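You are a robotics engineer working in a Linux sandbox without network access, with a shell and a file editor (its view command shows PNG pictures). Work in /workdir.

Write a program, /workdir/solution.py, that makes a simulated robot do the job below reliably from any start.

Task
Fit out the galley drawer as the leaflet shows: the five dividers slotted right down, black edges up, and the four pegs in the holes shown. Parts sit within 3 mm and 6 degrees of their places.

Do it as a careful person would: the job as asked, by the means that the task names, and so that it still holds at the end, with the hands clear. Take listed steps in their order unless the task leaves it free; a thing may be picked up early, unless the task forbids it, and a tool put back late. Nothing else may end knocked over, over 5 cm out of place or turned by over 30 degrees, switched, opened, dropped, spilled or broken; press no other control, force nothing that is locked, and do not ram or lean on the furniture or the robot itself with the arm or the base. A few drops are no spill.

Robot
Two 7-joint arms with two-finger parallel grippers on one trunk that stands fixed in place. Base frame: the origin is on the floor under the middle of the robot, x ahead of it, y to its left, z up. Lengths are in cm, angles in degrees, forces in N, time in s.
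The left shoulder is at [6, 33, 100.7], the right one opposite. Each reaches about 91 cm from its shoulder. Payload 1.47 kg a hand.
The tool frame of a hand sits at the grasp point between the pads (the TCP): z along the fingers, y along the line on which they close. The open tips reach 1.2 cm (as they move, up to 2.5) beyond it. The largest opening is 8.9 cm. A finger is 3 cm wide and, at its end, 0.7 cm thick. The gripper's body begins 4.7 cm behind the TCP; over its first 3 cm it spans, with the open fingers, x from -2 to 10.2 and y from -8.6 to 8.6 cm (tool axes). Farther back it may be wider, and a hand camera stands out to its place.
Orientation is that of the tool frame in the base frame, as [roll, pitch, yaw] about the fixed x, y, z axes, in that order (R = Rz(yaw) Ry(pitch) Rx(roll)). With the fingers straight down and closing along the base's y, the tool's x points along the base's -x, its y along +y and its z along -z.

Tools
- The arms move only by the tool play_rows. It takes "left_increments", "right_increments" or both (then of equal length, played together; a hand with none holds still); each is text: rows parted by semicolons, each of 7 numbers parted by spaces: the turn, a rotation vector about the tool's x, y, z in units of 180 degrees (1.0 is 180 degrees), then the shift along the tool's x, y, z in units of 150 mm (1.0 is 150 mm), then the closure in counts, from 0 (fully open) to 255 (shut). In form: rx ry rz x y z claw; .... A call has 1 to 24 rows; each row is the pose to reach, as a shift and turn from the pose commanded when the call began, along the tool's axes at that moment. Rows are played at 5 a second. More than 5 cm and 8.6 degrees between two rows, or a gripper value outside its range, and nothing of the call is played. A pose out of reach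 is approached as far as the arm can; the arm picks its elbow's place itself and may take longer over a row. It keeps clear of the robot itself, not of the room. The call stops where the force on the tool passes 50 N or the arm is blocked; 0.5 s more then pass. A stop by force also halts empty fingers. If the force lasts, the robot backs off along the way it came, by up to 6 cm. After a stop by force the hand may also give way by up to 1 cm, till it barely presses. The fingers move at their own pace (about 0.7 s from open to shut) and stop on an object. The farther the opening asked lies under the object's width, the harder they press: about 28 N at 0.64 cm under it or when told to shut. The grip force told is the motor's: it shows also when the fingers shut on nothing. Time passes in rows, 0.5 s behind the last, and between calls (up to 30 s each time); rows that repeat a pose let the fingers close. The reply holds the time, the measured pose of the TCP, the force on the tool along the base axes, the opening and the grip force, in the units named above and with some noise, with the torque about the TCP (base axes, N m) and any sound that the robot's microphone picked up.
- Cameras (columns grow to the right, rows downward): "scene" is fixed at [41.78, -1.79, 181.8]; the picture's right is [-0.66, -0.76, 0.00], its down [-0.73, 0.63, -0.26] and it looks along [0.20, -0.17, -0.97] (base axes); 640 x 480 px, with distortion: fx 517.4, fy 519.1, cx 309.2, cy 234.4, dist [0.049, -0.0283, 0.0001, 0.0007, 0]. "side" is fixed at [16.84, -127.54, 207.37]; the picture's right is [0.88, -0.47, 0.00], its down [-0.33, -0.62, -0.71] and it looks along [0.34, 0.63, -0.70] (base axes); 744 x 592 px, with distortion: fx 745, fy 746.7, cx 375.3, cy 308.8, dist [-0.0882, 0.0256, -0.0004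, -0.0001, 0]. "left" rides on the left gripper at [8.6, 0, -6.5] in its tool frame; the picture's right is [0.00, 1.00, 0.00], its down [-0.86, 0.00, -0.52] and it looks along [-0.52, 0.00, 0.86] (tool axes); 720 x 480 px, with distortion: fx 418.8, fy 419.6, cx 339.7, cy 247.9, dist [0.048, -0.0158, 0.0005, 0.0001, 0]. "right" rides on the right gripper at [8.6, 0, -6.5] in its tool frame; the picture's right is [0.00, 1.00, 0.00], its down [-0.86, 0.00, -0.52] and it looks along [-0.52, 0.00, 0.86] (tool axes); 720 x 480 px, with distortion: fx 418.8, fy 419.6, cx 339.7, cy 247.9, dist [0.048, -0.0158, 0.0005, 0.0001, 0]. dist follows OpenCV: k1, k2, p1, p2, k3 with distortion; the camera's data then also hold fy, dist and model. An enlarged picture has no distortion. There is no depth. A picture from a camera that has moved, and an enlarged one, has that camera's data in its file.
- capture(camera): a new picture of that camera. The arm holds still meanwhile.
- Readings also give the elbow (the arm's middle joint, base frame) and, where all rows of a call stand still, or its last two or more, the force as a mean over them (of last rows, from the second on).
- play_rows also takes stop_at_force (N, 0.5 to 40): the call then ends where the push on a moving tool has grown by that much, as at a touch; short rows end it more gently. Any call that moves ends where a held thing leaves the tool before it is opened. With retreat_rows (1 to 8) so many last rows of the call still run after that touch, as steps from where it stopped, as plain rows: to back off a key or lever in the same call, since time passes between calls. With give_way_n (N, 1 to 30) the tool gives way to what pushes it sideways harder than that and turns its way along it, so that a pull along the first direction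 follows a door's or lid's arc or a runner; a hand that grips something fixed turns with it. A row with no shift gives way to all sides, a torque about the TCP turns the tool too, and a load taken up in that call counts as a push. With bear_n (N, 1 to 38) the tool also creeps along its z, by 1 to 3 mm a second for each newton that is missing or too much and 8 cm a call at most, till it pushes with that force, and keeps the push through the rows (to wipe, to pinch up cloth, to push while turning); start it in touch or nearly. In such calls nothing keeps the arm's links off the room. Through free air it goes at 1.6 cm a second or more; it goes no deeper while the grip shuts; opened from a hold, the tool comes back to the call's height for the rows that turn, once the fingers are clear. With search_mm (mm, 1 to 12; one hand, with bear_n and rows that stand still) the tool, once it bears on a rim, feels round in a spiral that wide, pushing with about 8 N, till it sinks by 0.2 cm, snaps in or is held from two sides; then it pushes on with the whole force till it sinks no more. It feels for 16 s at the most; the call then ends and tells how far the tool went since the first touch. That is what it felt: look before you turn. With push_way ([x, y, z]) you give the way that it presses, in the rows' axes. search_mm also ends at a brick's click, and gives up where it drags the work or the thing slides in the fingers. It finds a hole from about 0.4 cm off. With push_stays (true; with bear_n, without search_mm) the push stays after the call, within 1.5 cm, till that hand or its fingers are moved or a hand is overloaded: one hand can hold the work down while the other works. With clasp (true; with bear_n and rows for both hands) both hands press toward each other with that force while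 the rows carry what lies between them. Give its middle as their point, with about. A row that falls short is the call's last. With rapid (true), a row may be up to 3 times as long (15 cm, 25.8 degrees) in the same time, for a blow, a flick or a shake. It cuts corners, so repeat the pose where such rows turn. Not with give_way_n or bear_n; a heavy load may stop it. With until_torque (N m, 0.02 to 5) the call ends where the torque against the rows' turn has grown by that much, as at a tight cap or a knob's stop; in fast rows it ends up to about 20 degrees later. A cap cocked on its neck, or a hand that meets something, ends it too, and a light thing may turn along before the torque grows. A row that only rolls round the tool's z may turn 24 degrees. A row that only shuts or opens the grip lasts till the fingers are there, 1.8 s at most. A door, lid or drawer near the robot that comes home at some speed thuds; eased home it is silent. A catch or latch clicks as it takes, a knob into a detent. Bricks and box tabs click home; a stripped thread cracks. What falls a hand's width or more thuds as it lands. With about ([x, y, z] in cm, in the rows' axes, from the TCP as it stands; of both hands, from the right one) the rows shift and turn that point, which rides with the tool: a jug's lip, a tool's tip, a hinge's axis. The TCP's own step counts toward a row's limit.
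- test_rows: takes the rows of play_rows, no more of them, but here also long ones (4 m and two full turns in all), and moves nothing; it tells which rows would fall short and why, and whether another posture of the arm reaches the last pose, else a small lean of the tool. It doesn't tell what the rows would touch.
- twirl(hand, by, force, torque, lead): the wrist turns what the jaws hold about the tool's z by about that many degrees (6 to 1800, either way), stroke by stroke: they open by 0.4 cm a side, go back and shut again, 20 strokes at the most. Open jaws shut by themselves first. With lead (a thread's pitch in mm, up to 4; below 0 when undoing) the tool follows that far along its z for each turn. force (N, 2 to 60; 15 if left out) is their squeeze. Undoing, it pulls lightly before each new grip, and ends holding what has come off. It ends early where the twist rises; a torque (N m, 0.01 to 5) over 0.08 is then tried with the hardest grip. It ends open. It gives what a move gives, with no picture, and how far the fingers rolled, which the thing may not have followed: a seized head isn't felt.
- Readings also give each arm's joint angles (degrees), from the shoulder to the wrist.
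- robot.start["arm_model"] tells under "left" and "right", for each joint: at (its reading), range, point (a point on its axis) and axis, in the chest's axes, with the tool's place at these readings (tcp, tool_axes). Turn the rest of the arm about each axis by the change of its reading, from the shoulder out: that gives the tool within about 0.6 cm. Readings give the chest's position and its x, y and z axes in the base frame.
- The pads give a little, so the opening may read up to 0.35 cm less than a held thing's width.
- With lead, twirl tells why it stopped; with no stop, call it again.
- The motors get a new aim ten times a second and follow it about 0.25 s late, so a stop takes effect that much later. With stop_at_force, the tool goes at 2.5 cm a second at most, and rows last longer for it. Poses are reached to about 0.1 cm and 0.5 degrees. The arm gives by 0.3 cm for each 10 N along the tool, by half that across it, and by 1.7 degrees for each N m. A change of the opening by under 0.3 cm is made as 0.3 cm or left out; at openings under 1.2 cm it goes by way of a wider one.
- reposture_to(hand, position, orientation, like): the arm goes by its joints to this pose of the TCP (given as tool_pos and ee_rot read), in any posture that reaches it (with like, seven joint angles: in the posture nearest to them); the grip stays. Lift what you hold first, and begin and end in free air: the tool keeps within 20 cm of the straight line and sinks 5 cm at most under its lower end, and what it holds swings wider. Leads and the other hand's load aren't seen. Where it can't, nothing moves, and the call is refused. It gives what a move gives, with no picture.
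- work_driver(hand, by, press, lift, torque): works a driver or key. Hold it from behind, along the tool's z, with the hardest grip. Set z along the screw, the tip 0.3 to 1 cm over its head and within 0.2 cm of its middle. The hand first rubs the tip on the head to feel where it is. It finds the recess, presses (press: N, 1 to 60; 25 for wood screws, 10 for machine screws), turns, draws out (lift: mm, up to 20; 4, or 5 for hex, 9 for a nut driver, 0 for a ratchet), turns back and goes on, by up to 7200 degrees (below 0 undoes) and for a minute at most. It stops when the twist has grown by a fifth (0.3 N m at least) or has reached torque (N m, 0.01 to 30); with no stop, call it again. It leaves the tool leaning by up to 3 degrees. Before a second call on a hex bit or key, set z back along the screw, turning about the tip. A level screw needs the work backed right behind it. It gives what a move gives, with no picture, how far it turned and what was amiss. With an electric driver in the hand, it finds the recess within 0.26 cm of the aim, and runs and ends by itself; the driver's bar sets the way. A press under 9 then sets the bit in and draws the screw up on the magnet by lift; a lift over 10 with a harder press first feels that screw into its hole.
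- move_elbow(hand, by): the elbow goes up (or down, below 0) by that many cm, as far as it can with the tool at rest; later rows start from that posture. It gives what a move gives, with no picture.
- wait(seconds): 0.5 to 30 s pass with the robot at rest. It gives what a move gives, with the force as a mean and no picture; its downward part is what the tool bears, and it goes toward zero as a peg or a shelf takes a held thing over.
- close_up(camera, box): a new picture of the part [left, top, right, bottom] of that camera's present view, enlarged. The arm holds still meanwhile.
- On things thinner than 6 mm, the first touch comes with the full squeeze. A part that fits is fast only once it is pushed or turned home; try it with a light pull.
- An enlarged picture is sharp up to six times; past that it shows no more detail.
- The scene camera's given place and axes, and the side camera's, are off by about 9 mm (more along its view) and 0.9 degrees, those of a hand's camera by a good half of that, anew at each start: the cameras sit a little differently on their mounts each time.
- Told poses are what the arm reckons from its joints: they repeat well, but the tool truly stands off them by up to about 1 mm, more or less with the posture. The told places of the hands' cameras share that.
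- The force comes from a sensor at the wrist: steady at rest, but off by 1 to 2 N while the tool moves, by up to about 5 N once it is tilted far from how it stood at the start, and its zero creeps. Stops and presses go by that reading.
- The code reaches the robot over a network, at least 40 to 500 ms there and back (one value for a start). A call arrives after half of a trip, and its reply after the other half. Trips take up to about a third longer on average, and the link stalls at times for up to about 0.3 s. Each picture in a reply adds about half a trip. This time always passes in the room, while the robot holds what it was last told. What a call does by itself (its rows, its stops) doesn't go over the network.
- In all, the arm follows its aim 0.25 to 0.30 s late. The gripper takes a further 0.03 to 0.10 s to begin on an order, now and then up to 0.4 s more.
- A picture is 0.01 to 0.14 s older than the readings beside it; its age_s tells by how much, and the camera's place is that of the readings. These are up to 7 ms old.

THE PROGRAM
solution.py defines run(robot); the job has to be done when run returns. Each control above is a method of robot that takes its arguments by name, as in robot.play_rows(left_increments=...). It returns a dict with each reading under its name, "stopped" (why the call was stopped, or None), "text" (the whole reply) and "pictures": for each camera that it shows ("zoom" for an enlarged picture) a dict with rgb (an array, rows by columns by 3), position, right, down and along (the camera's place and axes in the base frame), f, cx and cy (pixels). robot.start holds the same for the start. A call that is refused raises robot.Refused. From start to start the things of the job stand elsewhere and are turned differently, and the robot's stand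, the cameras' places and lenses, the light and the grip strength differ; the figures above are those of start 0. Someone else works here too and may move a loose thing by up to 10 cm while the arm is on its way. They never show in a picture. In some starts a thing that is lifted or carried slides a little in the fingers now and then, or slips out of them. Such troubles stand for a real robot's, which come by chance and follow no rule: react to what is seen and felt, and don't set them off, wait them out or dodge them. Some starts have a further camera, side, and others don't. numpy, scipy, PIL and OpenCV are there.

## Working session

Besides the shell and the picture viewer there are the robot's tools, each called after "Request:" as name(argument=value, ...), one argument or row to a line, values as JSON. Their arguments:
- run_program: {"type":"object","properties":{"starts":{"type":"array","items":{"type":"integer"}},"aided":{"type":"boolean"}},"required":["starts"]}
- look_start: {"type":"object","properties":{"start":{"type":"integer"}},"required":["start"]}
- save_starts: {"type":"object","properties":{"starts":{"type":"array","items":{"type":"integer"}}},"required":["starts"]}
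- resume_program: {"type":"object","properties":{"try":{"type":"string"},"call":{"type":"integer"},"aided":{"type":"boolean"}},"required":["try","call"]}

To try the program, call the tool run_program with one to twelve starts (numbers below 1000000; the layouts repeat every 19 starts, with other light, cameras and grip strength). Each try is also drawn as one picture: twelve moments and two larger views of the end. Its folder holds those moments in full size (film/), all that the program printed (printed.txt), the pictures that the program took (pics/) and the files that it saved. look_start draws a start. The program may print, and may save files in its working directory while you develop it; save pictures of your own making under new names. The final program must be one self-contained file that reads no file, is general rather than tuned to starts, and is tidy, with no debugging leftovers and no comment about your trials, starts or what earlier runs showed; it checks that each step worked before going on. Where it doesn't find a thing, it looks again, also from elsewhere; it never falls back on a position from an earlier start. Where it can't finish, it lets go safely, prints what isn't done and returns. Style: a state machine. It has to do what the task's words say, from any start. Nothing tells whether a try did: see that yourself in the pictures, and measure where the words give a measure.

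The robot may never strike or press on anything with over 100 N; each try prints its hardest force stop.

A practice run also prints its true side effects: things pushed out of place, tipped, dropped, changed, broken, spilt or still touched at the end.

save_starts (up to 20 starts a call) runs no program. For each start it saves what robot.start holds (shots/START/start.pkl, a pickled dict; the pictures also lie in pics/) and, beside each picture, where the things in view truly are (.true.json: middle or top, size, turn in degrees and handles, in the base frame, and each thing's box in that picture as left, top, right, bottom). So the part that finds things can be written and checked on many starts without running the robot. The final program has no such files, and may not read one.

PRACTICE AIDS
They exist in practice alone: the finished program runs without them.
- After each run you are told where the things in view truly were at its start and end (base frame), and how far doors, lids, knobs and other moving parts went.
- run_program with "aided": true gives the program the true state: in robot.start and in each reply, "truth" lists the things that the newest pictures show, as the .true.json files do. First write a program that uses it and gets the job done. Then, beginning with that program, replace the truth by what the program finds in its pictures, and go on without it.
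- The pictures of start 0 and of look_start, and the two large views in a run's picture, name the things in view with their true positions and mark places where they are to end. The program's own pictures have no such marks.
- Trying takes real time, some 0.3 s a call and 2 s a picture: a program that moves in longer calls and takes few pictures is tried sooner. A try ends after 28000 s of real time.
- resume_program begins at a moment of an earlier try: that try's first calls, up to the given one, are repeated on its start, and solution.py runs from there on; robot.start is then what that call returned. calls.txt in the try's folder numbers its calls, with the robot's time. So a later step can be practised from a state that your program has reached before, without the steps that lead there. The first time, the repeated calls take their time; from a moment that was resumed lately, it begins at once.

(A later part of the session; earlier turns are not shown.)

```bash
cd /workdir && cat mod/30_things.py mod/40_vision.py
```

```text
# --------------------------------------------------------------------------------------- things

# Edge samples in a thing's frame. `rise` points to the side on which `channel` is higher.
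Edges = namedtuple("Edges", "point along rise channel")
# A way to rest on the table: the pose over a spot of it, and the marks (x, y, z, cue, weight)
# by which a scan knows it. Turns about the vertical are tried in steps over `turns` degrees.
Stance = namedtuple("Stance", "rest marks turns step")


def line(a, b, rise, channel, spacing=0.8):
    a, b = np.array(a, float), np.array(b, float)
    count = max(2, round(length(b - a) / spacing))
    return [(a + (b - a) * (k + 0.5) / count, unit(b - a), rise, channel) for k in range(count)]


def ring(count):
    return spin(Z, np.arange(count) * 360 / count) @ X


def outline(span, eye, channel):
    """The silhouette of a box whose surroundings are higher in `channel`."""
    bounds, samples = np.reshape(span, (3, 2)), []
    for (i, j), (m, n) in product(((0, 1), (1, 2), (2, 0)), product((0, 1), repeat=2)):
        normals = np.eye(3)[[i, j]] * [[2 * m - 1], [2 * n - 1]]
        ends = bounds.T.copy()
        ends[:, i], ends[:, j] = bounds[i, m], bounds[j, n]
        if np.prod(normals @ (eye - ends[0])) < 0:
            middle, reach = ends.mean(0), (ends[1] - ends[0]) / 2
            reach *= 1 - 0.08 / max(length(reach), 0.16)
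            samples += line(middle - reach, middle + reach, normals.sum(0), channel)
    return samples


def marks(xs, ys, zs, cue, weight):
    """A grid of marks that share `weight`."""
    grid = list(product(xs, ys, zs))
    return [(*point, cue, weight / len(grid)) for point in grid]


class Thing:
    name = "thing"
    shape = Boxes()
    stances = ()
    alike = pose()[None]
    hides_own_edges = False
    PLAY = (0.001, 0.001)

    def __init__(self, frame):
        self.pose = frame

    @property
    def position(self):
        return self.pose[:3, 3]

    def boxes(self):
        return self.shape.at(self.pose)

    def freedom(self, play=None):
        """How it may stand off its supposed pose: a pivot, and tolerances of a twist there."""
        lift, lean = play or self.PLAY
        return pose(position=self.position), np.array([2, 2, lift, lean, lean, 10])


def joined(things):
    return sum((thing.boxes() for thing in things), Boxes())


class Drawer(Thing):
    """Origin on the table under the box; x towards the divider end, y towards the back."""

    name = "drawer"
    hides_own_edges = True
    INNER, OUTER, FLOOR, RIM = (16, 10.8), (17.2, 12), 1.6, 6.8
    HOLES = tuple(product((-13.5, -10, -6.5), (-8, -4, 0, 4, 8)))
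    CROSS_GROOVES, COMB_GROOVES = (-2, 4, 10), (-3.6, 3.6)
    shape = Boxes.spanning((-17.2, 17.2, -12, 12, 0, FLOOR), (-17.2, 17.2, 10.8, 12, 0, RIM),
                           (-17.2, 17.2, -12, -10.8, 0, RIM), (16, 17.2, -12, 12, 0, RIM),
                           (-17.2, -16, -12, 12, 0, RIM), (-18, 18, -13.5, -12, 0, 7.8),
                           (-2, 2, -14.2, -13.5, 2, 6))
    stances = [Stance(pose(), marks((-13.5, -10, -6.5), (-8, -4, 0, 4, 8), [FLOOR], "dark", 0.5)
                      + marks(range(-15, 16, 5), [-12.75], [7.8], "dark", 0.2)
                      + marks((-14.8, -4, 5, 14.5), (-9.4, 2, 9.4), [FLOOR], "pale", 0.4)
                      + marks(range(-15, 16, 6), (-11.4, 11.4), [RIM], "pale", -0.3)
                      + marks((-16.6, 16.6), (-8, 0, 8), [RIM], "pale", -0.2), 360, 2.5)]

    def edges(self, eye):
        (a, b), (outer_a, outer_b), floor, rim = self.INNER, self.OUTER, self.FLOOR, self.RIM
        samples = [((*hole, floor) + 0.5 * way, np.cross(Z, way), way, "blue")
                   for hole in self.HOLES for way in ring(8)]
        samples += line((1 - a, outer_b, rim), (a - 1, outer_b, rim), -Y, "red", 1.2)
        for s in (-1, 1):
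            samples += line((1 - a, s * b, floor), (a - 1, s * b, floor), s * Y + Z, "warm", 1.2)
            samples += line((s * a, 1 - b, floor), (s * a, b - 1, floor), s * X + Z, "warm", 1.2)
            if s * eye[1] < b - 2:
                samples += line((1 - a, s * b, rim), (a - 1, s * b, rim), s * Y, "red", 1.2)
            if s * eye[0] < a - 2:
                samples += line((s * a, 1 - b, rim), (s * a, b - 1, rim), s * X, "red", 1.2)
            samples += line((s * outer_a, -b, rim), (s * outer_a, b, rim), -s * X, "red", 1.2)
        return samples


class Leaflet(Thing):
    """Origin on the table under the middle of its lower edge; x away from the reader."""

    name = "leaflet"
    HALF_WIDTH, HEIGHT = 21, 29.7
    SHEET = pose(spin(Y, 30))
    shape = (Boxes.spanning((-0.3, 1, -21.3, 21.3, 0, 30)).at(SHEET)
             + Boxes.spanning((0, 16, -21.3, 21.3, 0, 1)))
    stances = [Stance(pose(), marks([0.3], range(-18, 19, 6), [0.6], "pale", 0.4)
                      + marks([-1.2], range(-18, 19, 6), [0.6], "pale", -0.4)
                      + [mark for up in (3, 8, 13) for y, weight in ((20.3, 0.2), (22.2, -0.2))
                         for mark in marks([up * 0.577], (-y, y), [up], "pale", weight)], 360, 3)]

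    def edges(self, eye):
        foot, head = (apply(self.SHEET, up * Z) for up in (0, self.HEIGHT))
        side = self.HALF_WIDTH * Y
        return (line(foot - side, foot + side, -head, "warm", 1.5)
                + line(foot + side, head + side, Y, "warm", 1.5)
                + line(foot - side, head - side, -Y, "warm", 1.5))


class Board(Thing):
    """A rack in which dividers stand; only something to keep clear of."""

    name = "parts board"
    THICKNESS = 1.8

    def __init__(self, frame, half_length, half_width):
        super().__init__(frame)
        self.shape = Boxes.spanning((-half_length, half_length, -half_width, half_width,
                                     0, self.THICKNESS))


class Part(Thing):
    """A thing to be fitted; origin in its middle, z up as it sits in the drawer."""

    def __init__(self, frame):
        super().__init__(frame)
        self.seat = None


def divider_stances(strips, half_length):
    xs = [x for a, b in strips for x in np.linspace(a + 0.4, b - 0.4, round((b - a) / 1.4))]
    gaps = [(b + c) / 2 for (_, b), (c, _) in zip(strips, strips[1:])]
    pattern = (marks(xs, [0], [5.4], "dark", 1)
               + marks((-half_length - 1, half_length + 1), [0], [5.4], "dark", -0.2)
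               + marks(xs[::2], (-1.2, 1.2), [5.4], "dark", -0.3))
    if gaps:
        pattern += marks(gaps, [0], [5.4], "dark", -0.15)
    return [Stance(pose(position=2.9 * Z), pattern, 180, 2)]


class Divider(Part):
    """x along its length, z towards the black edge."""

    THICKNESS = 0.6
    PLAY = (0.2, 0.5)
    ENTRY = 5.2
    STRIPS = ()

    def edges(self, eye):
        return [sample for a, b in self.STRIPS
                for sample in outline((a, b, -0.32, 0.32, 2.38, 2.51), eye, "red")]


class Cross(Divider):
    name = "cross divider"
    HALF_LENGTH = 11.25
    STRIPS = ((-11.25, -4.17), (-3.03, 3.03), (4.17, 11.25))
    shape = Boxes.spanning((-11.25, 11.25, -0.3, 0.3, -2.5, 2.5))
    stances = divider_stances(STRIPS, HALF_LENGTH)
    alike = pose(spin(Z, [0, 180]))


class Comb(Divider):
    """The end at +x goes into the drawer's end wall."""

    name = "comb divider"
    HALF_LENGTH = 10
    STRIPS = ((-10, 10),)
    NOTCHES = (-8.38, -2.38, 3.62)
    shape = Boxes.spanning((-10, 10, -0.3, 0.3, -2.5, 2.5))
    stances = divider_stances(STRIPS, HALF_LENGTH)


class Peg(Part):
    """The pin is at -z."""

    name = "peg"
    PLAY = (0.6, 8)
    ENTRY = 1.0
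    THICKNESS = 2.0
    shape = Boxes.spanning((-1, 1, -1, 1, -2.5, 3.5), (-0.5, 0.5, -0.5, 0.5, -3.5, -2.5))
    alike = pose(spin(Z, np.arange(0, 360, 15)))
    stances = [Stance(pose(position=3.5 * Z), marks([0], [0], (2, 3.5, 5, 6.6), "orange", 1), 1, 1),
               Stance(pose(spin(Y, 90), Z),
                      marks((-2, -1, 0, 1, 2, 3), (-0.4, 0.4), [1], "orange", 1), 180, 10)]
    # Rims of the turned profile: radius, height, slope of the surface normal above and below.
    RIMS = ((0.73, 3.5, 90, 45), (1, 3.23, 45, 0), (1, -2.5, 0, -90), (0.5, -3.38, 0, -45),
            (0.38, -3.5, -45, -90))

    def edges(self, eye):
        samples, heading, away = [], angle_about(Z, X, eye), max(length(eye[:2]), 1e-6)
        for radius, low, high in ((1, -2.3, 3.1), (0.5, -3.35, -2.55)):
            for s in (-1, 1) if away > 1.5 else ():
                out = spin(Z, heading + s * np.degrees(np.arccos(radius / away))) @ X
                samples += line(radius * out + low * Z, radius * out + high * Z, -out, "orange", 0.3)
        for (radius, z, *slopes), out in product(self.RIMS, ring(24)):
            point = radius * out + z * Z
            normals = [out * np.cos(s) + Z * np.sin(s) for s in np.radians(slopes)]
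            if np.prod(normals @ (eye - point)) < 0:
                samples.append((point, np.cross(Z, out), -np.sum(normals, 0), "orange"))
        return [sample for sample in samples if not self.under_shoulder(sample[0], eye)]

    @staticmethod
    def under_shoulder(point, eye):
        """Whether the body covers a point of the pin, or lies behind it."""
        if point[2] > -2.52:
            return False
        return length((point + (eye - point) * (-2.5 - point[2]) / (eye[2] - point[2]))[:2]) < 1.1


class Seat:
    """A place in the drawer for a kind of part; `frame` is the part's pose in the drawer's."""

    def __init__(self, kind, x, y):
        self.kind = kind
        self.frame = pose(spin(Z, 90 * (kind is Cross)), (x, y, Drawer.FLOOR + 2.5))

    def __str__(self):
        return "{} at ({:g}, {:g}) in the drawer".format(self.kind.name, *self.frame[:2, 3])


def divider_seats():
    return ([Seat(Cross, x, 0) for x in reversed(Drawer.CROSS_GROOVES)]
            + [Seat(Comb, 6.38, y) for y in reversed(Drawer.COMB_GROOVES)])


# --------------------------------------------------------------------------------------- vision

class Camera:
    """What is known of the error in a camera's told pose, as a twist in its own frame."""

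    def __init__(self, name):
        self.name = name
        self.offset = np.zeros(6)
        self.tolerance = np.repeat((0.5, 0.5) if name in HANDS else (0.9, 0.8), 3)
        self.wobble = np.repeat((0.05, 0.08) if name in HANDS else (0.01, 0.01), 3)
        self.spread = np.diag(self.tolerance ** 2)


class View:
    """One picture, with the boxes of the robot as it stood."""

    def __init__(self, camera, picture, robot_shape):
        self.camera, self.robot_shape = camera, robot_shape
        axes = np.column_stack([picture[key] for key in ("right", "down", "along")])
        self.told = pose(Rotation.from_matrix(axes).as_matrix(), picture["position"])
        self.slip = np.zeros(6)
        self.focal = np.array([picture["f"], picture.get("fy", picture["f"])])
        self.centre = np.array([picture["cx"], picture["cy"]])
        self.distortion = picture.get("dist", np.zeros(5))
        rgb = picture["rgb"].astype(np.float32)
        self.size = np.array(rgb.shape[1::-1])
        red, green, blue = np.moveaxis(np.log(cv2.GaussianBlur(rgb, (0, 0), 0.7) + 10), 2, 0)
        self.channels = {"red": rgb[..., 0] / 255, "blue": rgb[..., 2] / 255,
                         "light": np.log(rgb.mean(2) + 10), "warm": (red - blue) / 3,
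                         "orange": red - green}

    @property
    def frame(self):
        return self.told @ twist(self.camera.offset + self.slip)

    def project(self, points):
        """Pixels of points in the base frame; those behind the camera fall far outside."""
        local = apply(inverse(self.frame), points)
        x, y = np.moveaxis(local[..., :2] / np.maximum(local[..., 2:], 1e-3), -1, 0)
        k1, k2, p1, p2, k3 = self.distortion
        r = np.minimum(x * x + y * y, 1.5)
        gain = 1 + r * (k1 + r * (k2 + r * k3))
        bent = [x * gain + 2 * p1 * x * y + p2 * (r + 2 * x * x),
                y * gain + 2 * p2 * x * y + p1 * (r + 2 * y * y)]
        return np.where(local[..., 2:] > 1, np.stack(bent, -1) * self.focal + self.centre, -1e4)

    def shows(self, points, scenery):
        pixels = self.project(points)
        inside = ((pixels > 4) & (pixels < self.size - 5)).all(-1)
        return inside & ~(scenery + self.robot_shape).hide(self.frame[:3, 3], points)

    def values(self, channel, pixels):
        return map_coordinates(self.channels[channel], [pixels[..., 1], pixels[..., 0]],
                               order=1, mode="nearest")

    def find_edges(self, thing, scenery, reach):
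        """Searches across each visible edge sample, `reach` cm to both sides, for its step."""
        samples = thing.edges(apply(inverse(thing.pose), self.frame[:3, 3]))
        edges = Edges(*map(np.array, zip(*samples)))
        shown = self.shows(apply(thing.pose, edges.point), scenery)
        local, along, rise, channels = (field[shown] for field in edges)
        points = apply(thing.pose, local)
        pixels = self.project(points)
        along = unit(self.project(apply(thing.pose, local + 0.01 * along)) - pixels)
        across = along[:, ::-1] * (-1, 1)
        rising = self.project(apply(thing.pose, local + 0.01 * rise)) - pixels
        across *= np.sign(dot(across, rising))[:, None]
        scale = self.focal[0] / apply(inverse(self.frame), points)[:, 2]
        radius = np.maximum(reach * scale, 1.5)
        ticks = np.arange(-24, 25) * np.maximum(radius / 20, 0.4)[:, None]
        profiles = np.zeros(ticks.shape)
        for channel, aside in product(set(channels), (-1, 0, 1)):
            i = channels == channel
            spots = (pixels[i] + aside * along[i])[:, None] + ticks[i, :, None] * across[i, None]
            profiles[i] += self.values(channel, spots) / 3
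        slope = gaussian_filter1d(profiles, 2, axis=1, order=1)
        peaks = (slope[:, 1:-1] >= slope[:, :-2]) & (slope[:, 1:-1] > slope[:, 2:])
        worth = peaks * slope[:, 1:-1] * np.exp(-0.5 * (ticks[:, 1:-1] / radius[:, None]) ** 2)
        rows, best = np.arange(len(points)), worth.argmax(1) + 1
        before, top, after = (slope[rows, best + k] for k in (-1, 0, 1))
        fraction = 0.5 * (before - after) / np.minimum(before - 2 * top + after, -1e-9)
        miss = ticks[rows, best] + np.clip(fraction, -1, 1) * ticks[:, 25]
        found = (worth[rows, best - 1] > 0.002) & (top > 0.004)
        return Sighting(self, thing, len(points), local[found],
                        (pixels + miss[:, None] * across)[found], across[found],
                        np.hypot(0.35, 0.012 * scale[found]), radius[found])


class Sighting(namedtuple("Sighting", "view thing expected points pixels across noise radius")):
    """The edge points of one thing that were found in one view."""

    def errors(self):
        pixels = self.view.project(apply(self.thing.pose, self.points))
        return dot(pixels - self.pixels, self.across)

    def agreeing(self):
        return int((abs(self.errors()) < 2 * self.noise).sum())

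    def slopes(self, pivot):
        """How the errors change with a twist of the camera, and with one of the thing."""
        points, frame = apply(self.thing.pose, self.points), self.view.frame
        seen = apply(inverse(frame), points)
        pull = self.across * self.view.focal
        pull = np.c_[pull, -dot(pull, seen[:, :2]) / seen[:, 2]] / seen[:, 2:]
        push = pull @ frame[:3, :3].T @ pivot[:3, :3]
        return (-np.c_[pull, np.radians(np.cross(seen, pull))],
                np.c_[push, np.radians(np.cross(apply(inverse(pivot), points), push))])


def fit(views, freedoms, others=(), reach=0.8, calibrate=False):
    """Moves the things in `freedoms` till their edges agree with the views.

    `others` only hide edges. With `calibrate` the cameras' offsets are solved for as well.
    Returns for each thing the share of its visible edge samples that agree, and their count.
    """
    things = list(freedoms)
    cameras = list({view.camera.name: view.camera for view in views}.values()) * calibrate
    block = {key: slice(6 * k, 6 * k + 6) for k, key in enumerate(things + views + cameras)}
    starts = {thing: thing.pose for thing in things}
    state, prior = np.zeros(6 * len(block)), np.zeros((6 * len(block),) * 2)
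    for thing, (_, tolerance) in freedoms.items():
        prior[block[thing], block[thing]] = np.diag(tolerance ** -2.0)
    for view in views:
        spread = np.diag(view.camera.wobble ** 2) + view.camera.spread * (not calibrate)
        view.slip = view.slip * calibrate
        state[block[view]], prior[block[view], block[view]] = view.slip, inverse(spread)
    for camera in cameras:
        state[block[camera]] = camera.offset
        prior[block[camera], block[camera]] = np.diag(camera.tolerance ** -2.0)

    def scenery(thing):
        return joined(other for other in {*things, *others}
                      if other is not thing or thing.hides_own_edges)

    for radius in np.geomspace(reach, 0.06, 5):
        sightings = [view.find_edges(thing, scenery(thing), radius)
                     for view, thing in product(views, things)]
        for softness in (1, 0.6, 0.35, 0.2):
            normal, gradient = prior.copy(), prior @ state
            for seen in sightings:
                errors, slopes = seen.errors(), np.zeros((len(seen.points), len(state)))
                by_camera, slopes[:, block[seen.thing]] = seen.slopes(freedoms[seen.thing][0])
                for key in [seen.view] + [seen.view.camera] * calibrate:
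                    slopes[:, block[key]] = by_camera
                limit = np.maximum(softness * seen.radius, seen.noise)
                weighted = slopes.T / seen.noise ** 2 / (1 + (errors / limit) ** 2) ** 2
                normal += weighted @ slopes
                gradient += weighted @ errors
            state = state - np.linalg.solve(normal, gradient)
            for thing, (pivot, _) in freedoms.items():
                thing.pose = pivot @ twist(state[block[thing]]) @ inverse(pivot) @ starts[thing]
            for view in views:
                view.slip = state[block[view]]
            for camera in cameras:
                camera.offset = state[block[camera]]
    for camera in cameras:
        camera.spread = 4 * inverse(normal)[block[camera], block[camera]]
    agreement = {}
    for thing in things:
        mine = [seen for seen in sightings if seen.thing is thing]
        count = sum(seen.agreeing() for seen in mine)
        agreement[thing] = Agreement(count / max(sum(seen.expected for seen in mine), 1), count)
    return agreement


class Agreement(namedtuple("Agreement", "share count")):
    """How many of a thing's visible edge samples lie on edges in the pictures."""

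    @property
    def good(self):
        return self.share > 0.55 and self.count >= 12

    @property
    def worth(self):
        return self.share * self.count / (self.count + 10)


class Scan:
    """Looks for patterns all over the table, in views laid onto level planes."""

    CELL = 0.3
    XS, YS = np.arange(46, 112, CELL), np.arange(-72, 72, CELL)

    def __init__(self, views, table, scenery=Boxes()):
        self.views, self.table, self.planes = views, table, {}
        self.masks = [self.mask(view, scenery + view.robot_shape) for view in views]

    @staticmethod
    def mask(view, boxes):
        """The pixels that none of the boxes covers."""
        mask = np.ones(view.size[::-1], np.uint8)
        for corners in view.project(boxes.corners()):
            if abs(corners).max() < 9000:
                cv2.fillConvexPoly(mask, cv2.convexHull(corners.round().astype(np.int32)), 0)
        return mask

    def cue(self, name, height):
        """How dark, pale or orange each cell is against its surroundings, from 0 to 1."""
        if (name, height) not in self.planes:
            grid = np.stack(np.meshgrid(self.XS, self.YS, [self.table + height], indexing="ij"), -1)
            total, count = 0, 0
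            for view, mask in zip(self.views, self.masks):
                pixels = view.project(grid[:, :, 0]).astype(np.float32)
                shown = cv2.remap(mask, pixels, None, cv2.INTER_NEAREST)
                channel = view.channels[{"dark": "light", "pale": "warm", "orange": "orange"}[name]]
                plane = cv2.remap(channel, pixels, None, cv2.INTER_LINEAR,
                                  borderMode=cv2.BORDER_REPLICATE)
                wood = np.percentile(plane[shown > 0], 70) if shown.any() else 1
                if name == "dark":
                    plane = cv2.morphologyEx(plane, cv2.MORPH_BLACKHAT, np.ones((9, 9))) / 0.9
                elif name == "pale":
                    plane = (wood - plane) / 0.15
                else:
                    plane = cv2.morphologyEx(np.maximum(plane, wood), cv2.MORPH_TOPHAT,
                                             np.ones((15, 15))) / 0.13
                total, count = total + np.clip(plane, 0, 1) * shown, count + shown
            self.planes[name, height] = (total / np.maximum(count, 1)).astype(np.float32)
        return self.planes[name, height]

    def candidates(self, kind, most, least=0.3):
        """The likeliest places for a kind of thing, the best first."""
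        shape, border, options = (len(self.XS), len(self.YS)), 90, []
        best, which = np.full(shape, -1, np.float32), np.zeros(shape, int)
        for stance in kind.stances:
            planes = {(cue, z): np.pad(self.cue(cue, z), border)
                      for _, _, z, cue, _ in stance.marks}
            for turn in spin(Z, np.arange(0, stance.turns, stance.step)):
                score = np.zeros(shape, np.float32)
                for x, y, z, cue, weight in stance.marks:
                    i, j = (turn[:2, :2] @ (x, y) / self.CELL).round().astype(int) + border
                    score += weight * planes[cue, z][i:i + shape[0], j:j + shape[1]]
                which[score > best] = len(options)
                best = np.maximum(best, score)
                options.append(pose(turn) @ stance.rest)
        best = cv2.GaussianBlur(best, (0, 0), 0.6)
        found = []
        peaks = np.argwhere((best > least) & (best == cv2.dilate(best, np.ones((7, 7)))))
        for i, j in sorted(peaks, key=lambda cell: -best[tuple(cell)]):
            thing = kind(shifted(options[which[i, j]], (self.XS[i], self.YS[j], self.table)))
            thing.score=best[i,j]
            if all(length(thing.position - other.position) > 1.5 for other in found):
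                found.append(thing)
            if len(found) == most:
                break
        return found


def search(kinds, views, table, known=(), tries=6, reach=0.8):
    """Things of these kinds that the views show, apart from each other; the surest first."""
    for view in views:
        view.slip = np.zeros(6)
    scan = Scan(views, table, joined(known))
    candidates = [thing for kind in kinds for thing in scan.candidates(kind, tries)]
    for thing in candidates:
        thing.agreement = fit(views, {thing: thing.freedom()}, known, reach)[thing]
    found = []
    for thing in sorted(candidates, key=lambda thing: -thing.agreement.worth):
        if thing.agreement.good and thing.boxes().gap(joined(found)) > -0.2:
            found.append(thing)
    return found


def notch_contrast(comb, views, scenery):
    """How much better the views show the comb's notches than those of one turned end for end."""
    total = 0.0
    spots = np.array([(x + aside, 0, z) for x in Comb.NOTCHES for z in np.arange(-2.2, 0, 0.3)
                      for aside in (0, -0.9, 0.9)])
    for view, sign in product(views, (1, -1)):
        eye = apply(inverse(comb.pose), view.frame[:3, 3])
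        if abs(unit(eye)[1]) > 0.3:
            points = apply(comb.pose, spots * (sign, 1, 1) + 0.3 * np.sign(eye[1]) * Y)
            shown = view.shows(points, scenery).reshape(-1, 3).all(1)
            for channel in ("light", "warm"):
                values = view.values(channel, view.project(points)).reshape(-1, 3)[shown]
                total += sign * abs(values[:, 1:] - values[:, :1]).min(1).sum()
    return total


def read_peg_holes(view, leaflet):
    """The holes that hold pegs in the leaflet's drawing from above, or None if it isn't clear."""
    def warmth(spots, shift):
        x, y = np.moveaxis(np.array(spots, float) * 0.341 + shift, -1, 0)
        points = apply(leaflet.pose @ Leaflet.SHEET, np.stack([0 * x, -13.56 - x, 7.0 + y], -1))
        return view.values("warm", view.project(points))

    holes = np.array(Drawer.HOLES)
    walls = [(-16.6, y) for y in range(-9, 10, 2)] + [(x, 11.4) for x in range(-15, -4)]
    floor = list(product((-15.2, -11.75, -8.25, -4.8), (-9.8, -6, -2, 2, 6, 9.8)))
    shift = max(product(np.arange(-1, 1, 0.04), repeat=2), key=lambda shift: (
        warmth(holes, shift).mean() + warmth(walls, shift).mean() - 2 * warmth(floor, shift).mean()))
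    filled = warmth(holes[:, None] + 0.75 * ring(12)[:, :2], shift).mean(1)
    order = np.argsort(-filled)
    if filled[order[3]] - filled[order[4]] < max(0.04, filled[order[4]] - filled[order[-1]]):
        return None
    return sorted((Drawer.HOLES[k] for k in order[:4]), key=lambda hole: (-hole[1], hole[0]))
```

```bash
cd /workdir && cat mod/50_planner.py mod/90_debug.py dev.py util.py build.sh
```

```text
# ------------------------------------------------------------------------------------- planning

LIFT = 7.2          # height from which parts go in, and to which they are lifted
PICK_PLAY = 2.0     # how much wider than a part the fingers are when they come for it
SEAT_PLAY = 1.0     # and when they let go of it in the drawer
HANDOVER_COST = 5.0

# The tool's pose in the part's frame, the pose from which it comes in, and the width gripped.
Grasp = namedtuple("Grasp", "tool back width cost")
# A grasp of a part at some place: the part's pose there and the posture at the grasp.
Access = namedtuple("Access", "cost grasp frame joints")
Plan = namedtuple("Plan", "cost part seat hand access")


def cheapest(plans):
    return min(filter(None, plans), key=lambda plan: plan.cost, default=None)


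def make_grasp(kind, tool, width, cost):
    """Adds the way in that is clearest of the part; None if the hand does not fit on it."""
    hand = hand_shape(width + PICK_PLAY)
    if hand.gaps(kind.shape, tool[None])[0] < 0.3:
        return None
    backs = tool @ pose(position=[(0, 0, -7), (4.5, 0, -6), (-4.5, 0, -6)])
    slim = hand_shape(0.0).gaps(kind.shape, backs, enough=2.2)
    return Grasp(tool, backs[slim.argmax()], width, cost)


@cache
def grasps(kind):
    """The ways to hold a kind of thing."""
    found = []

    def add(axes, contact, inset, width, cost):
        tool = pose(axes, contact - (tip_depth(width) - inset) * axes[:, 2])
        found.append(make_grasp(kind, tool, width, cost))

    if kind is Peg:
        for tilt, roll, z in product((0, 20, 35, 50, 65, 80, 100, 120, 140, 160), (0, 180),
                                     (-1.6, -0.6, 0.6, 1.5, 2.4)):
            add(tool_axes(0, tilt, roll), z * Z, 1.1, kind.THICKNESS, 0.1 * abs(z - 1.5))
        # A lying peg leaves room for the fingertips to pass its axis by only a little.
        for tilt, roll, z in product((45, 60, 75, 90, 105, 120, 135), (0, 180), (-1.4, 0.4, 2.1)):
            axes = tool_axes(0, tilt, roll)
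            lead = 1.5 * np.sign(np.round(axes[0, 0], 6)) * axes[:, 0]
            corner = np.array([0.68, 0, z + 0.7 * lead[2] * (tilt != 90)])
            add(axes, corner - lead, 0, kind.THICKNESS, 1.5 + abs(tilt - 90) / 30)
    elif kind is Drawer:
        walls = [(0, (x, -12.15, 5.2), 2.7) for x in range(-13, 14, 2)]
        walls += [(90, (x, y, 5.2), 1.2) for x in (-16.6, 16.6) for y in range(-8, 9, 2)]
        for (heading, contact, width), tilt, roll in product(walls, (-35, -18, 0, 18, 35), (0, 180)):
            add(tool_axes(heading, tilt, roll), contact, 1.2, width, (tilt / 50) ** 2)
    else:
        for tilt, roll, x in product((-70, -58, -45, -32, -18, 0, 18, 32, 45, 58, 70), (0, 180),
                                     np.arange(-8.4, 8.5, 1.2)):
            sine, cosine = abs(np.sin(np.radians(tilt))), np.cos(np.radians(tilt))
            depth = min(2.3, 2.9 - 1.5 * sine)
            inset = min(depth / 2 / cosine, 1.8)
            add(tool_axes(0, tilt, roll), (x, 0, 2.5 - depth + inset * cosine), inset,
                kind.THICKNESS, (x / 5) ** 2 + (tilt / 70) ** 2)
    return [grasp for grasp in found if grasp]


@cache
def seat_tools(seat):
    """Tool poses in the drawer's frame, by turn and grasp, and which of them have room there."""
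    options = grasps(seat.kind)
    tools = (seat.frame @ seat.kind.alike)[:, None] @ np.array([grasp.tool for grasp in options])
    around = sum((other.kind.shape.at(other.frame) for other in divider_seats()
                  if other.kind is not seat.kind and seat.kind is not Cross), Drawer.shape)
    gaps = hand_shape(seat.kind.THICKNESS, SEAT_PLAY).gaps(around, tools.reshape(-1, 4, 4), 1.0)
    return tools, gaps.reshape(tools.shape[:2]) > 0.35


def reach_cost(arm, tools):
    """Low where the hand points away from its shoulder, camera up, with reach to spare."""
    outward = unit((tools[..., :3, 3] - arm.shoulder) * (1, 1, 0))
    camera, fingers = tools[..., :3, 0], tools[..., :3, 2]
    ahead = unit((camera + fingers) * (1, 1, 0))
    slack = arm.slack(tools)
    cost = (0.7 * (1 - dot(ahead, outward)) + 3 * np.maximum(-camera[..., 2], 0)
            + 4 * np.maximum(fingers[..., 2] + 0.3, 0) + 3 / np.maximum(slack + 0.5, 1))
    return np.where(slack > 0.6, cost, np.inf)


class World:
    """All that is known to stand on the table."""

    def __init__(self):
        self.table = 74.0
        self.drawer = self.leaflet = None
        self.boards, self.parts = [], []

    def things(self, *without):
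        return [thing for thing in [self.drawer, self.leaflet, *self.boards, *self.parts]
                if thing and thing not in without]

    def obstacles(self, *without):
        shape = Boxes.spanning((47, 140, -100, 100, 0, self.table)) + joined(self.things(*without))
        if not self.leaflet:
            shape += Boxes.spanning((52, 140, -100, 100, 0, self.table + 9),
                                    (78, 140, -60, 60, 0, self.table + 28))
        return shape

    def put_drawer(self, frame):
        """Notes the drawer's pose, and with it that of the parts in it."""
        self.drawer.pose = frame
        for part in self.parts:
            if part.seat:
                part.pose = self.drawer.pose @ part.seat.frame


class Planner:
    """Chooses grasps, postures and ways that keep clear of everything."""

    def __init__(self, world, hands):
        self.world, self.hands = world, hands

    def other(self, hand):
        return self.hands[OTHER[hand.name]]

    @staticmethod
    def posture(hand, tool, obstacles, near=None):
        for joints in hand.arm.postures(tool, near)[:90:6]:
            if hand.arm.shape(joints).gap(obstacles, 0.5) > 0:
                return joints
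        return None

    def rest(self, hand):
        """A posture beside the table, out of the cameras' way."""
        tool = pose(tool_axes(0, 10), (35, 43 * SIDE[hand.name], self.world.table + 27))
        return hand.arm.postures(tool)[0]

    def accesses(self, hand, part, frame, play, options=None, margin=0.3):
        """The grasps by which a hand can take a part from `frame` or put it there, best first."""
        options = options or grasps(type(part))
        obstacles = self.world.obstacles(part)
        frames = frame @ part.alike
        tools, backs = (frames[:, None] @ np.array([grasp[k] for grasp in options]) for k in (0, 1))
        way = [tools, (2 * tools + backs) / 3, backs, shifted(tools, LIFT / 3 * Z),
               shifted(tools, LIFT * Z)]
        costs = np.max([reach_cost(hand.arm, poses) for poses in way], 0)
        gaps = np.full(costs.shape, 1.5)
        widths = np.array([grasp.width for grasp in options])
        for poses, width in product(way, set(widths)):
            open_ = np.isfinite(costs) & (gaps > margin) & (widths == width)
            gaps[open_] = np.minimum(gaps[open_],
                                     hand_shape(width, play).gaps(obstacles, poses[open_], 1.5))
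        costs = np.where(gaps > margin, costs + 0.5 / np.maximum(gaps, 0.1), np.inf)
        found = []
        for n, grasp in enumerate(options):
            for k in np.argsort(costs[:, n])[:min(3, np.isfinite(costs[:, n]).sum())]:
                joints = self.posture(hand, tools[k, n], obstacles)
                if joints is not None:
                    found.append(Access(costs[k, n] + grasp.cost, grasp, frames[k], joints))
                    break
        return sorted(found, key=lambda access: access.cost)

    def seatings(self, hand, part, seat, options=None, margin=0.3):
        frame = self.world.drawer.pose @ seat.frame
        return self.accesses(hand, part, frame, SEAT_PLAY, options, margin)

    @staticmethod
    def partners(part, mine, theirs):
        """Those of the (cost, grasp) pairs `theirs` that leave room for my grasp, best first."""
        turns = part.alike[::max(1, len(part.alike) // 12)]
        options = [(cost, Grasp(turn @ grasp.tool, turn @ grasp.back, grasp.width, grasp.cost))
                   for (cost, grasp), turn in product(theirs, turns)]
        wrists = np.array([grasp.tool for _, grasp in options]) - mine.tool
        gaps = np.minimum(length(wrists @ (0, 0, -25, 1), axis=1) / 4 - 6.4, 1.5)
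        widths = np.array([grasp.width for _, grasp in options])
        for (a, b), width in product(((0, 0), (0, 1), (1, 0)), set(widths)):
            open_ = np.flatnonzero((gaps > 0.4) & (widths == width))
            poses = np.array([options[n][1][b] for n in open_]).reshape(-1, 4, 4)
            gaps[open_] = np.minimum(gaps[open_], hand_shape(width, PICK_PLAY).gaps(
                hand_shape(mine.width, PICK_PLAY).at(mine[a]), poses, 1.5))
        return sorted(((cost + 0.7 / gap, grasp) for (cost, grasp), gap in zip(options, gaps)
                       if gap > 0.4), key=lambda option: option[0])

    def pickup(self, part, frame, seat, handover=True):
        """The hand and grasp with which a part at `frame` gets to a seat most easily, or None."""
        picks = {name: self.accesses(hand, part, frame, PICK_PLAY)
                 for name, hand in self.hands.items()}
        places = {name: [(access.cost, access.grasp) for access in self.seatings(hand, part, seat)]
                  for name, hand in self.hands.items()}
        plans = [Plan(pick.cost + cost - grasp.cost, part, seat, hand, pick)
                 for name, hand in self.hands.items()
                 for pick, (cost, grasp) in product(picks[name], places[name]) if grasp is pick.grasp]
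        for name, hand in self.hands.items():
            theirs = places[OTHER[name]]
            for pick in picks[name] if theirs and handover else ():
                if plans and pick.cost + HANDOVER_COST + theirs[0][0] > cheapest(plans).cost:
                    break
                plans += [Plan(pick.cost + HANDOVER_COST + cost, part, seat, hand, pick)
                          for cost, _ in self.partners(part, pick.grasp, theirs[:40])[:1]]
        return cheapest(plans)

    def pickup_by_stage(self, peg, seat, spare_seats):
        """A plan that leaves a peg in a spare hole from which the other hand can take it on."""
        plans = []
        for stage in spare_seats:
            first = self.pickup(peg, peg.pose, stage, handover=False)
            second = first and self.pickup(peg, self.world.drawer.pose @ stage.frame, seat, False)
            if second:
                plans.append(first._replace(cost=first.cost + second.cost))
        return cheapest(plans)

    def handy_drawer_poses(self, home, jobs):
        """Poses near `home` that bring the (part, seat) jobs into better reach, the best first."""
        drawer = self.world.drawer
        moves = np.array(list(product((0, -2, -3.5, -5, -6.5, -8), range(-4, 5, 2), range(-14, 15, 7))))
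        frames = pose(spin(Z, moves[:, 2]) @ home[:3, :3], home[:3, 3] + moves * (1, 1, 0))
        frames = np.concatenate([drawer.pose[None], frames])
        costs = np.r_[0, 4 + 0.3 * length(moves[:, :2], axis=1) + 0.12 * abs(moves[:, 2])]
        for part, seat in jobs:
            options = grasps(seat.kind)
            tools, free = seat_tools(seat)
            sources = (part.pose @ part.alike)[:, None] @ np.array([grasp.tool for grasp in options])
            picks, places = [], []
            for hand in self.hands.values():
                picks.append(reach_cost(hand.arm, sources).min(0) + [grasp.cost for grasp in options])
                place = np.full((len(frames),) + free.shape, np.inf)
                place[:, free] = reach_cost(hand.arm, frames[:, None] @ tools[free])
                places.append(place.min(1))
            direct = (np.array(picks)[:, None] + places).min((0, 2))
            passed = HANDOVER_COST + min(np.min(picks), 10) + np.min(places, (0, 2))
            costs += np.minimum(np.minimum(direct, passed), 40)
        return [frames[k] for k in np.argsort(costs) if costs[k] < costs[0]]

    def drawer_move(self, goal):
        """The hand and grasp with which the drawer can be slid to `goal` untouched, or None."""
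        drawer, world = self.world.drawer, self.world
        start, motion = drawer.pose, untwist(inverse(drawer.pose) @ goal)
        way = np.array([start @ twist(motion * share) for share in np.linspace(0, 1, 6)])
        for thing in world.things(drawer, *(part for part in world.parts if part.seat)):
            gaps = drawer.shape.gaps(thing.boxes(), way, 5.0)
            if gaps.min() < min(gaps[0] - 0.2, 4.5 if isinstance(thing, Part) else 0.4):
                return None
        plans = []
        for hand in self.hands.values():
            starts = self.accesses(hand, drawer, start, PICK_PLAY)
            world.put_drawer(goal)
            ends = self.accesses(hand, drawer, goal, PICK_PLAY)
            world.put_drawer(start)
            for first, last in product(starts, ends):
                if first.grasp is last.grasp:
                    # Sliding friction has a line of action; a grip on it need bear no torque.
                    torque = (np.cross(first.grasp.tool[:3, 3], motion[:3])[2]
                              - 14 ** 2 * np.radians(motion[5]))
                    cost = first.cost + last.cost + 0.5 * abs(torque) / (length(motion[:3]) + 1)
                    plans.append(Plan(cost, drawer, None, hand, first))
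        return cheapest(plans)

    def meeting(self, giver, part, mine, theirs):
        """Postures in which the giver offers a part and the other hand stands ready, or None."""
        taker, obstacles = self.other(giver), self.world.obstacles(part)
        axes = tool_axes(*np.array(list(product(range(-180, 180, 20), range(0, 101, 20),
                                                range(-180, 180, 30)))).T)
        spots = np.array(list(product((62, 68), (-8, 0, 8), self.world.table + np.array([17, 23]))))
        frames = pose((axes @ mine.tool[:3, :3].T)[:, None], spots).reshape(-1, 4, 4)
        costs = (reach_cost(giver.arm, frames @ mine.tool) + 0.05 * frames[:, 2, 3]
                 + reach_cost(taker.arm, frames @ theirs.tool))
        frames = frames[np.argsort(costs)[:min(600, np.isfinite(costs).sum())]]
        shape = part.shape
        for grasp, k in product((mine, theirs), (0, 1)):
            shape += hand_shape(grasp.width, PICK_PLAY).at(grasp[k])
        for frame in frames[shape.gaps(obstacles, frames) > 2.5][:40]:
            offer = self.posture(giver, frame @ mine.tool,
                                 obstacles + hand_shape(theirs.width).at(frame @ theirs.back))
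            if offer is not None:
                ready = self.posture(taker, frame @ theirs.back, obstacles + giver.arm.shape(offer)
                                     + hand_shape(mine.width).at(frame @ mine.back))
                if ready is not None and len(taker.arm.postures(frame @ theirs.tool)):
                    return offer, ready
        return None

    def viewpoints(self, hand, points, heading, tilt, distance):
        """Postures from which a hand's camera sees the points about as wished, best first."""
        ways = np.array(list(product(range(-180, 180, 15), range(-20, 61, 10), (0.8, 1, 1.2, 1.45))))
        axes = tool_axes(ways[:, 0], ways[:, 1] + 31) @ CAMERA_MOUNT[:3, :3]
        eyes = np.mean(points, 0) - distance * ways[:, 2:] * axes[:, :, 2]
        tools = pose(axes, eyes) @ inverse(CAMERA_MOUNT)
        costs = (reach_cost(hand.arm, tools) * 0.5 + ((ways[:, 1] - tilt) / 25) ** 2
                 + (((ways[:, 0] - heading + 180) % 360 - 180) / 50) ** 2 + 4 * abs(ways[:, 2] - 1))
        order = np.argsort(costs)[:min(300, np.isfinite(costs).sum())]
        other = self.other(hand)
        obstacles = self.world.obstacles() + other.boxes()
        order = order[hand_shape(hand.opening).gaps(obstacles, tools[order], 4.0) > 3.5]
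        screens = joined(self.world.things(other.part)) + other.boxes()
        hidden = [screens.hide(eyes[k], points).mean() for k in order]
        for k in order[np.argsort(costs[order] + 8 * np.array(hidden))]:
            joints = self.posture(hand, tools[k], obstacles, hand.joints)
            if joints is not None:
                yield joints

    def passable(self, hand, start, end, obstacles):
        """Whether the straight move of the joints is clear, with what the hand holds."""
        steps = np.linspace(start, end, int(abs(end - start).max() / 2.5) + 3)
        tools = hand.arm.tool(steps)
        path = tools[:, :3, 3]
        if (length(path - np.linspace(path[0], path[-1], len(path)), axis=1).max() > 17
                or path[:, 2].min() < path[[0, -1], 2].min() - 4):
            return False
        shape = hand_shape(hand.opening)
        if hand.part:
            shape += hand.part.shape.at(hand.hold)
            carried = (tools @ hand.hold)[:, 0, 3]
            if carried.min() < min(carried[0] - 1, carried[-1] - 1, 58):
                return False
        gaps = shape.gaps(obstacles, tools)
        gone, to_go = (length(path - path[k], axis=1) for k in (0, -1))
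        needed = np.minimum(2.0, np.minimum(gaps[0] + 0.1 * gone, gaps[-1] + 0.1 * to_go) - 0.15)
        return (gaps >= needed).all() and all(
            hand.arm.shape(joints).gap(obstacles, 0.5) > -0.5 for joints in steps[3:-3:4])

    def routes(self, hand, goal):
        """Lists of postures that lead to the goal without touching anything, the plainest first."""
        obstacles = self.world.obstacles(hand.part) + self.other(hand).boxes()
        known = {}

        def clear(a, b):
            key = (*a, *b)
            if key not in known:
                known[key] = self.passable(hand, a, b, obstacles)
            return known[key]

        def detours(joints):
            tool = hand.arm.tool(joints)
            inward = unit((hand.arm.shoulder - tool[:3, 3]) * (1, 1, 0))
            raised = [self.posture(hand, shifted(tool, up * Z + back * inward), obstacles, joints)
                      for up, back in ((5, 1), (11, 5), (18, 10))]
            return [[]] + [[joints] for joints in raised if joints is not None]

        def hub(a, b):
            """A high posture half way."""
            tool = hand.arm.tool((a + b) / 2)
            tool[:3, 3] = (58, tool[1, 3] / 2 + 12 * SIDE[hand.name], self.world.table + 32)
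            joints = self.posture(hand, tool, obstacles, (a + b) / 2)
            return [] if joints is None else [joints]

        if clear(hand.joints, goal):
            yield [goal]
        pairs = sorted(product(enumerate(detours(hand.joints)), enumerate(detours(goal))),
                       key=lambda pair: pair[0][0] + pair[1][0])
        middles = [[], hub(hand.joints, goal)] + [[self.rest(hand)]] * (hand.part is None)
        for middle, ((_, first), (_, last)) in product(middles, pairs):
            route = first + middle + last + [goal]
            if len(route) > 1 and all(map(clear, [hand.joints] + route, route)):
                yield route




# ======== DEV ONLY
import pickle as _pk, time as _tm, traceback as _tb
np.set_printoptions(precision=2, suppress=True, linewidth=200)
_LOG = []; _FITS = []; _J = [None]; _T = [0]; _TRUTH = [None]; _NP = [0]
def _log(*a): _LOG.append('%6.1f ' % _T[0] + ' '.join(str(x) for x in a))
_print = print
def print(*a): _log('!!', *a); _print('%.0fs' % _T[0], *a)
def _wrap(cls, name, after):
    f = getattr(cls, name)
    def g(self, *a, **k):
        r = f(self, *a, **k); after(self, r, *a, **k); return r
    g.__name__ = name; setattr(cls, name, g)
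def _cmd(self, r, control, **k):
    _T[0] = r['time_s']
    if r.get('stopped'): _log('   STOP', control, r['stopped'])
    for key in r:
        if 'sound' in key and r[key]: _log('   SOUND', r[key])
_wrap(Rig, 'command', _cmd)
_wrap(Rig, 'slide', lambda s, r, h, g, *a, **k: _log('  slide', h.name, r, 'to', g[:3, 3], 'err', h.tool[:3, 3] - g[:3, 3], 'rot %.2f' % length(untwist(inverse(g) @ h.tool)[3:]), 'F', h.force, 'w', h.opening, 'slack %.1f' % h.arm.slack(h.tool)))
_wrap(Rig, 'grip', lambda s, r, h, o: _log('  grip', h.name, round(o, 1), '->', h.opening, h.force))
_wrap(Rig, 'repose', lambda s, r, h, q: _log('  repose', h.name, r, h.tool[:3, 3].round(), 'dq %.0f' % abs(q - h.joints).max(), 'w', h.opening))
_vi = View.__init__
def _vinit(self, camera, picture, shape):
    _vi(self, camera, picture, shape); self.index = _NP[0]; _NP[0] += 1
    _PICS.append(dict({k: v for k, v in picture.items() if k != 'rgb'}, cam=camera.name, png=cv2.imencode('.jpg', picture['rgb'][..., ::-1], [1, 97, cv2.IMWRITE_JPEG_SAMPLING_FACTOR, cv2.IMWRITE_JPEG_SAMPLING_FACTOR_444])[1], shape=(shape.frames, shape.halves), t=_T[0]))
_PICS = []; View.__init__ = _vinit
_fit = fit; _QUIET = [0]
def fit(views, freedoms, others=(), reach=0.8, calibrate=False):
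    before = {t: t.pose for t in freedoms}
    r = _fit(views, freedoms, others, reach, calibrate)
    if not _QUIET[0]:
        _FITS.append(dict(views=[(v.index, v.camera.offset, v.camera.spread, v.slip) for v in views], things=[(type(t).__name__, before[t], t.pose, freedoms[t]) for t in freedoms], others=[(type(t).__name__, t.pose, t.shape.frames, t.shape.halves) for t in others if t not in freedoms], reach=reach))
        _log(' fit#%d' % (len(_FITS) - 1), [v.index for v in views], *['%s %.2f/%d d=%s' % (t.name[:5], *r[t], np.r_[t.position - before[t][:3, 3], untwist(t.pose @ inverse(before[t]))[3:]]) for t in freedoms])
    return r
_search = search
def search(kinds, views, *a, **k):
    _QUIET[0] += 1
    try: r = _search(kinds, views, *a, **k)
    finally: _QUIET[0] -= 1
    _log(' search', [v.index for v in views], *['%s%s %.2f/%d' % (t.name[:3], t.position.round(1), *t.agreement) for t in r[:7]])
    return r
def _state(name):
    f = getattr(Job, name)
    def g(self):
        p = self.plan
        _log('STATE', name, *(['%s %s cost %.1f tool' % (p.hand.name, p.seat, p.cost), p.access.grasp.tool[:3, 3], p.access.grasp.tool[:3, 2]] if name in ('pick', 'move_drawer') else []))
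        if _STOP(self, name): return None
        return f(self)
    g.__name__ = name; setattr(Job, name, g)
def _STOP(job, name): return False
for _n in 'survey calibrate read_leaflet find_parts choose move_drawer pick carry hand_over insert put_drawer_back recover finish inspect press set_down'.split():
    if hasattr(Job, _n): _state(_n)
_wrap(Job, 'calibrate', lambda s, r: _log('CAL', s.world.drawer.position, *['%s %s' % (n, c.offset) for n, c in s.rig.cameras.items()]))
_wrap(Job, 'read_leaflet', lambda s, r: _log('HOLES', [tuple(x.frame[:2, 3].tolist()) for x in s.seats[5:]]))
def run(robot):
    job = Job(robot); t0 = _tm.process_time()
    try: job.run()
    except Exception: _log(_tb.format_exc()); _print(_tb.format_exc()[-600:])
    finally:
        _print('END t=%.0f cpu=%.0f setbacks=%d open=%d' % (_T[0], _tm.process_time() - t0, job.setbacks, len(job.open_seats())))
        open('log.txt', 'w').write('\n'.join(_LOG) + '\n'); _pk.dump((_PICS, _FITS), open('fits.pkl', 'wb'))
import sys,glob
sys.path.insert(0,'/workdir')
from util import *
for _f in sorted(glob.glob('/workdir/mod/[0-8]*.py')): exec(compile(open(_f).read(),_f,'exec'))
np.set_printoptions(precision=2,suppress=True,linewidth=160)
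def pin(p,P):
    d=np.asarray(P)-p['position']; z=np.maximum(d@np.array(p['along']),.5)
    return np.stack([p['f']*(d@np.array(p['right']))/z+p['cx'],p['f']*(d@np.array(p['down']))/z+p['cy']],-1)
def drawboxes(im,p,B,col=(0,255,0)):
    for c in B.corners():
        u=np.clip(pin(p,c),-5000,5000).round().astype(int)
        for i in range(8):
            for b in(1,2,4):
                if not i&b: cv2.line(im,tuple(map(int,u[i])),tuple(map(int,u[i|b])),col,1,cv2.LINE_AA)
    return im
def yaw_of(T): return np.degrees(np.arctan2(T[1,0],T[0,0]))
def drawedges(v,rgb,things,sc=1,scenery=None):
    im=cv2.resize(rgb,None,fx=sc,fy=sc,interpolation=cv2.INTER_CUBIC)
    for t in things:
        if not hasattr(t,'edges'): continue
        P=apply(t.pose,np.array([e[0] for e in t.edges(apply(inverse(t.pose),v.frame[:3,3]))]))
        sc_=sum((o.boxes() for o in things if o is not t or t.hides_own_edges),Boxes())
        for u in v.project(P[v.shows(P,sc_)]): cv2.circle(im,(int(round((u[0]+.5)*sc-.5)),int(round((u[1]+.5)*sc-.5))),1,(0,255,255),-1)
    return im
def robot_shape(s):
    B=Boxes()
    for h in HANDS:
        a=Arm(s,h); q=s[h+'_joint angles']; B=B+a.shape(q)+hand_shape(s[h+'_grip_width']).at(a.tool(q))
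    return B
def true_drawer(t):
    R=spin(Z,t['yaw']); return pose(R,np.r_[t['centre'][:2],74]+1.05*R[:,1])
Seat_=namedtuple('Seat_','kind frame')
def true_world(i):
    s=load(i); tr=truth(i); w=World(); w.drawer=Drawer(true_drawer([t for t in tr if t['name']=='galley drawer'][0]))
    for t in tr:
        if t['name']=='cross divider': w.parts.append(Cross(pose(spin(Z,t['yaw']),t['centre'])))
        if t['name']=='comb divider': w.parts.append(Comb(pose(spin(Z,t['yaw']),t['centre'])))
        if t['name']=='bowl peg':
            R=spin(Z,t['yaw']+90)@spin(Y,90) if t['tilt']>45 else np.eye(3)
            w.parts.append(Peg(pose(R,t['centre'])))
    for kind,off,hl,hw in((Cross,0,12.5,7.5),(Comb,-3,11.5,8)):
        g=[p for p in w.parts if type(p) is kind]; R=g[0].pose[:3,:3]; c=np.mean([p.position for p in g],0)+off*R[:,1]; c[2]=74
        w.boards.append(Board(pose(R,c),hl,hw))
    v=View(Camera('scene'),s['pictures']['scene'],robot_shape(s)); d=search([Drawer],[v],74)[0]; l=(search([Leaflet],[v],74,[d],reach=1.5) or Scan([v],74,d.boxes()).candidates(Leaflet,1))[0]
    fit([v],{d:d.freedom(),l:l.freedom()}); l.pose=w.drawer.pose@inverse(d.pose)@l.pose; w.leaflet=l
    return s,w
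import pickle, json, cv2, numpy as np, glob
def load(i): return pickle.load(open(f'/workdir/shots/{i}/start.pkl','rb'))
def truth(i):
    out={}
    for f in glob.glob(f'/workdir/shots/{i}/pics/*.true.json'):
        for t in json.load(open(f))['things']:
            out[(t['name'],tuple(t['centre']))]=t
    return list(out.values())
def sheet(ims,cols,path,size=None):
    if size: ims=[cv2.resize(i,size,interpolation=cv2.INTER_AREA if i.shape[1]>size[0] else cv2.INTER_CUBIC) for i in ims]
    h=max(i.shape[0] for i in ims); w=max(i.shape[1] for i in ims)
    rows=(len(ims)+cols-1)//cols
    S=np.zeros((rows*h,cols*w,3),np.uint8)
    for k,i in enumerate(ims):
        if i.ndim==2: i=np.dstack([i]*3)
        S[k//cols*h:k//cols*h+i.shape[0],k%cols*w:k%cols*w+i.shape[1]]=i
    cv2.imwrite(path,S[:,:,::-1])
def runpics(d):
    out=[]
    for f in sorted(glob.glob(d+'/pics/*.png')):
        p=json.load(open(f[:-4]+'.json')); p['rgb']=cv2.imread(f)[:,:,::-1].copy(); p['name']=f.split('/')[-1][:-4]; p['cam']=p['name'].split('_')[1]
        out.append(p)
    return out
def label(im,t):
    im=im.copy(); cv2.putText(im,str(t),(5,25),0,.8,(255,0,255),2); return im
#!/bin/bash
cd /workdir
if [ "$1" = final ]; then cat mod/[0-8]*.py > solution.py; else cat mod/[0-8]*.py mod/90_debug.py $1 > solution.py; fi
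python -c "import ast;ast.parse(open('solution.py').read())" && wc -l solution.py
```

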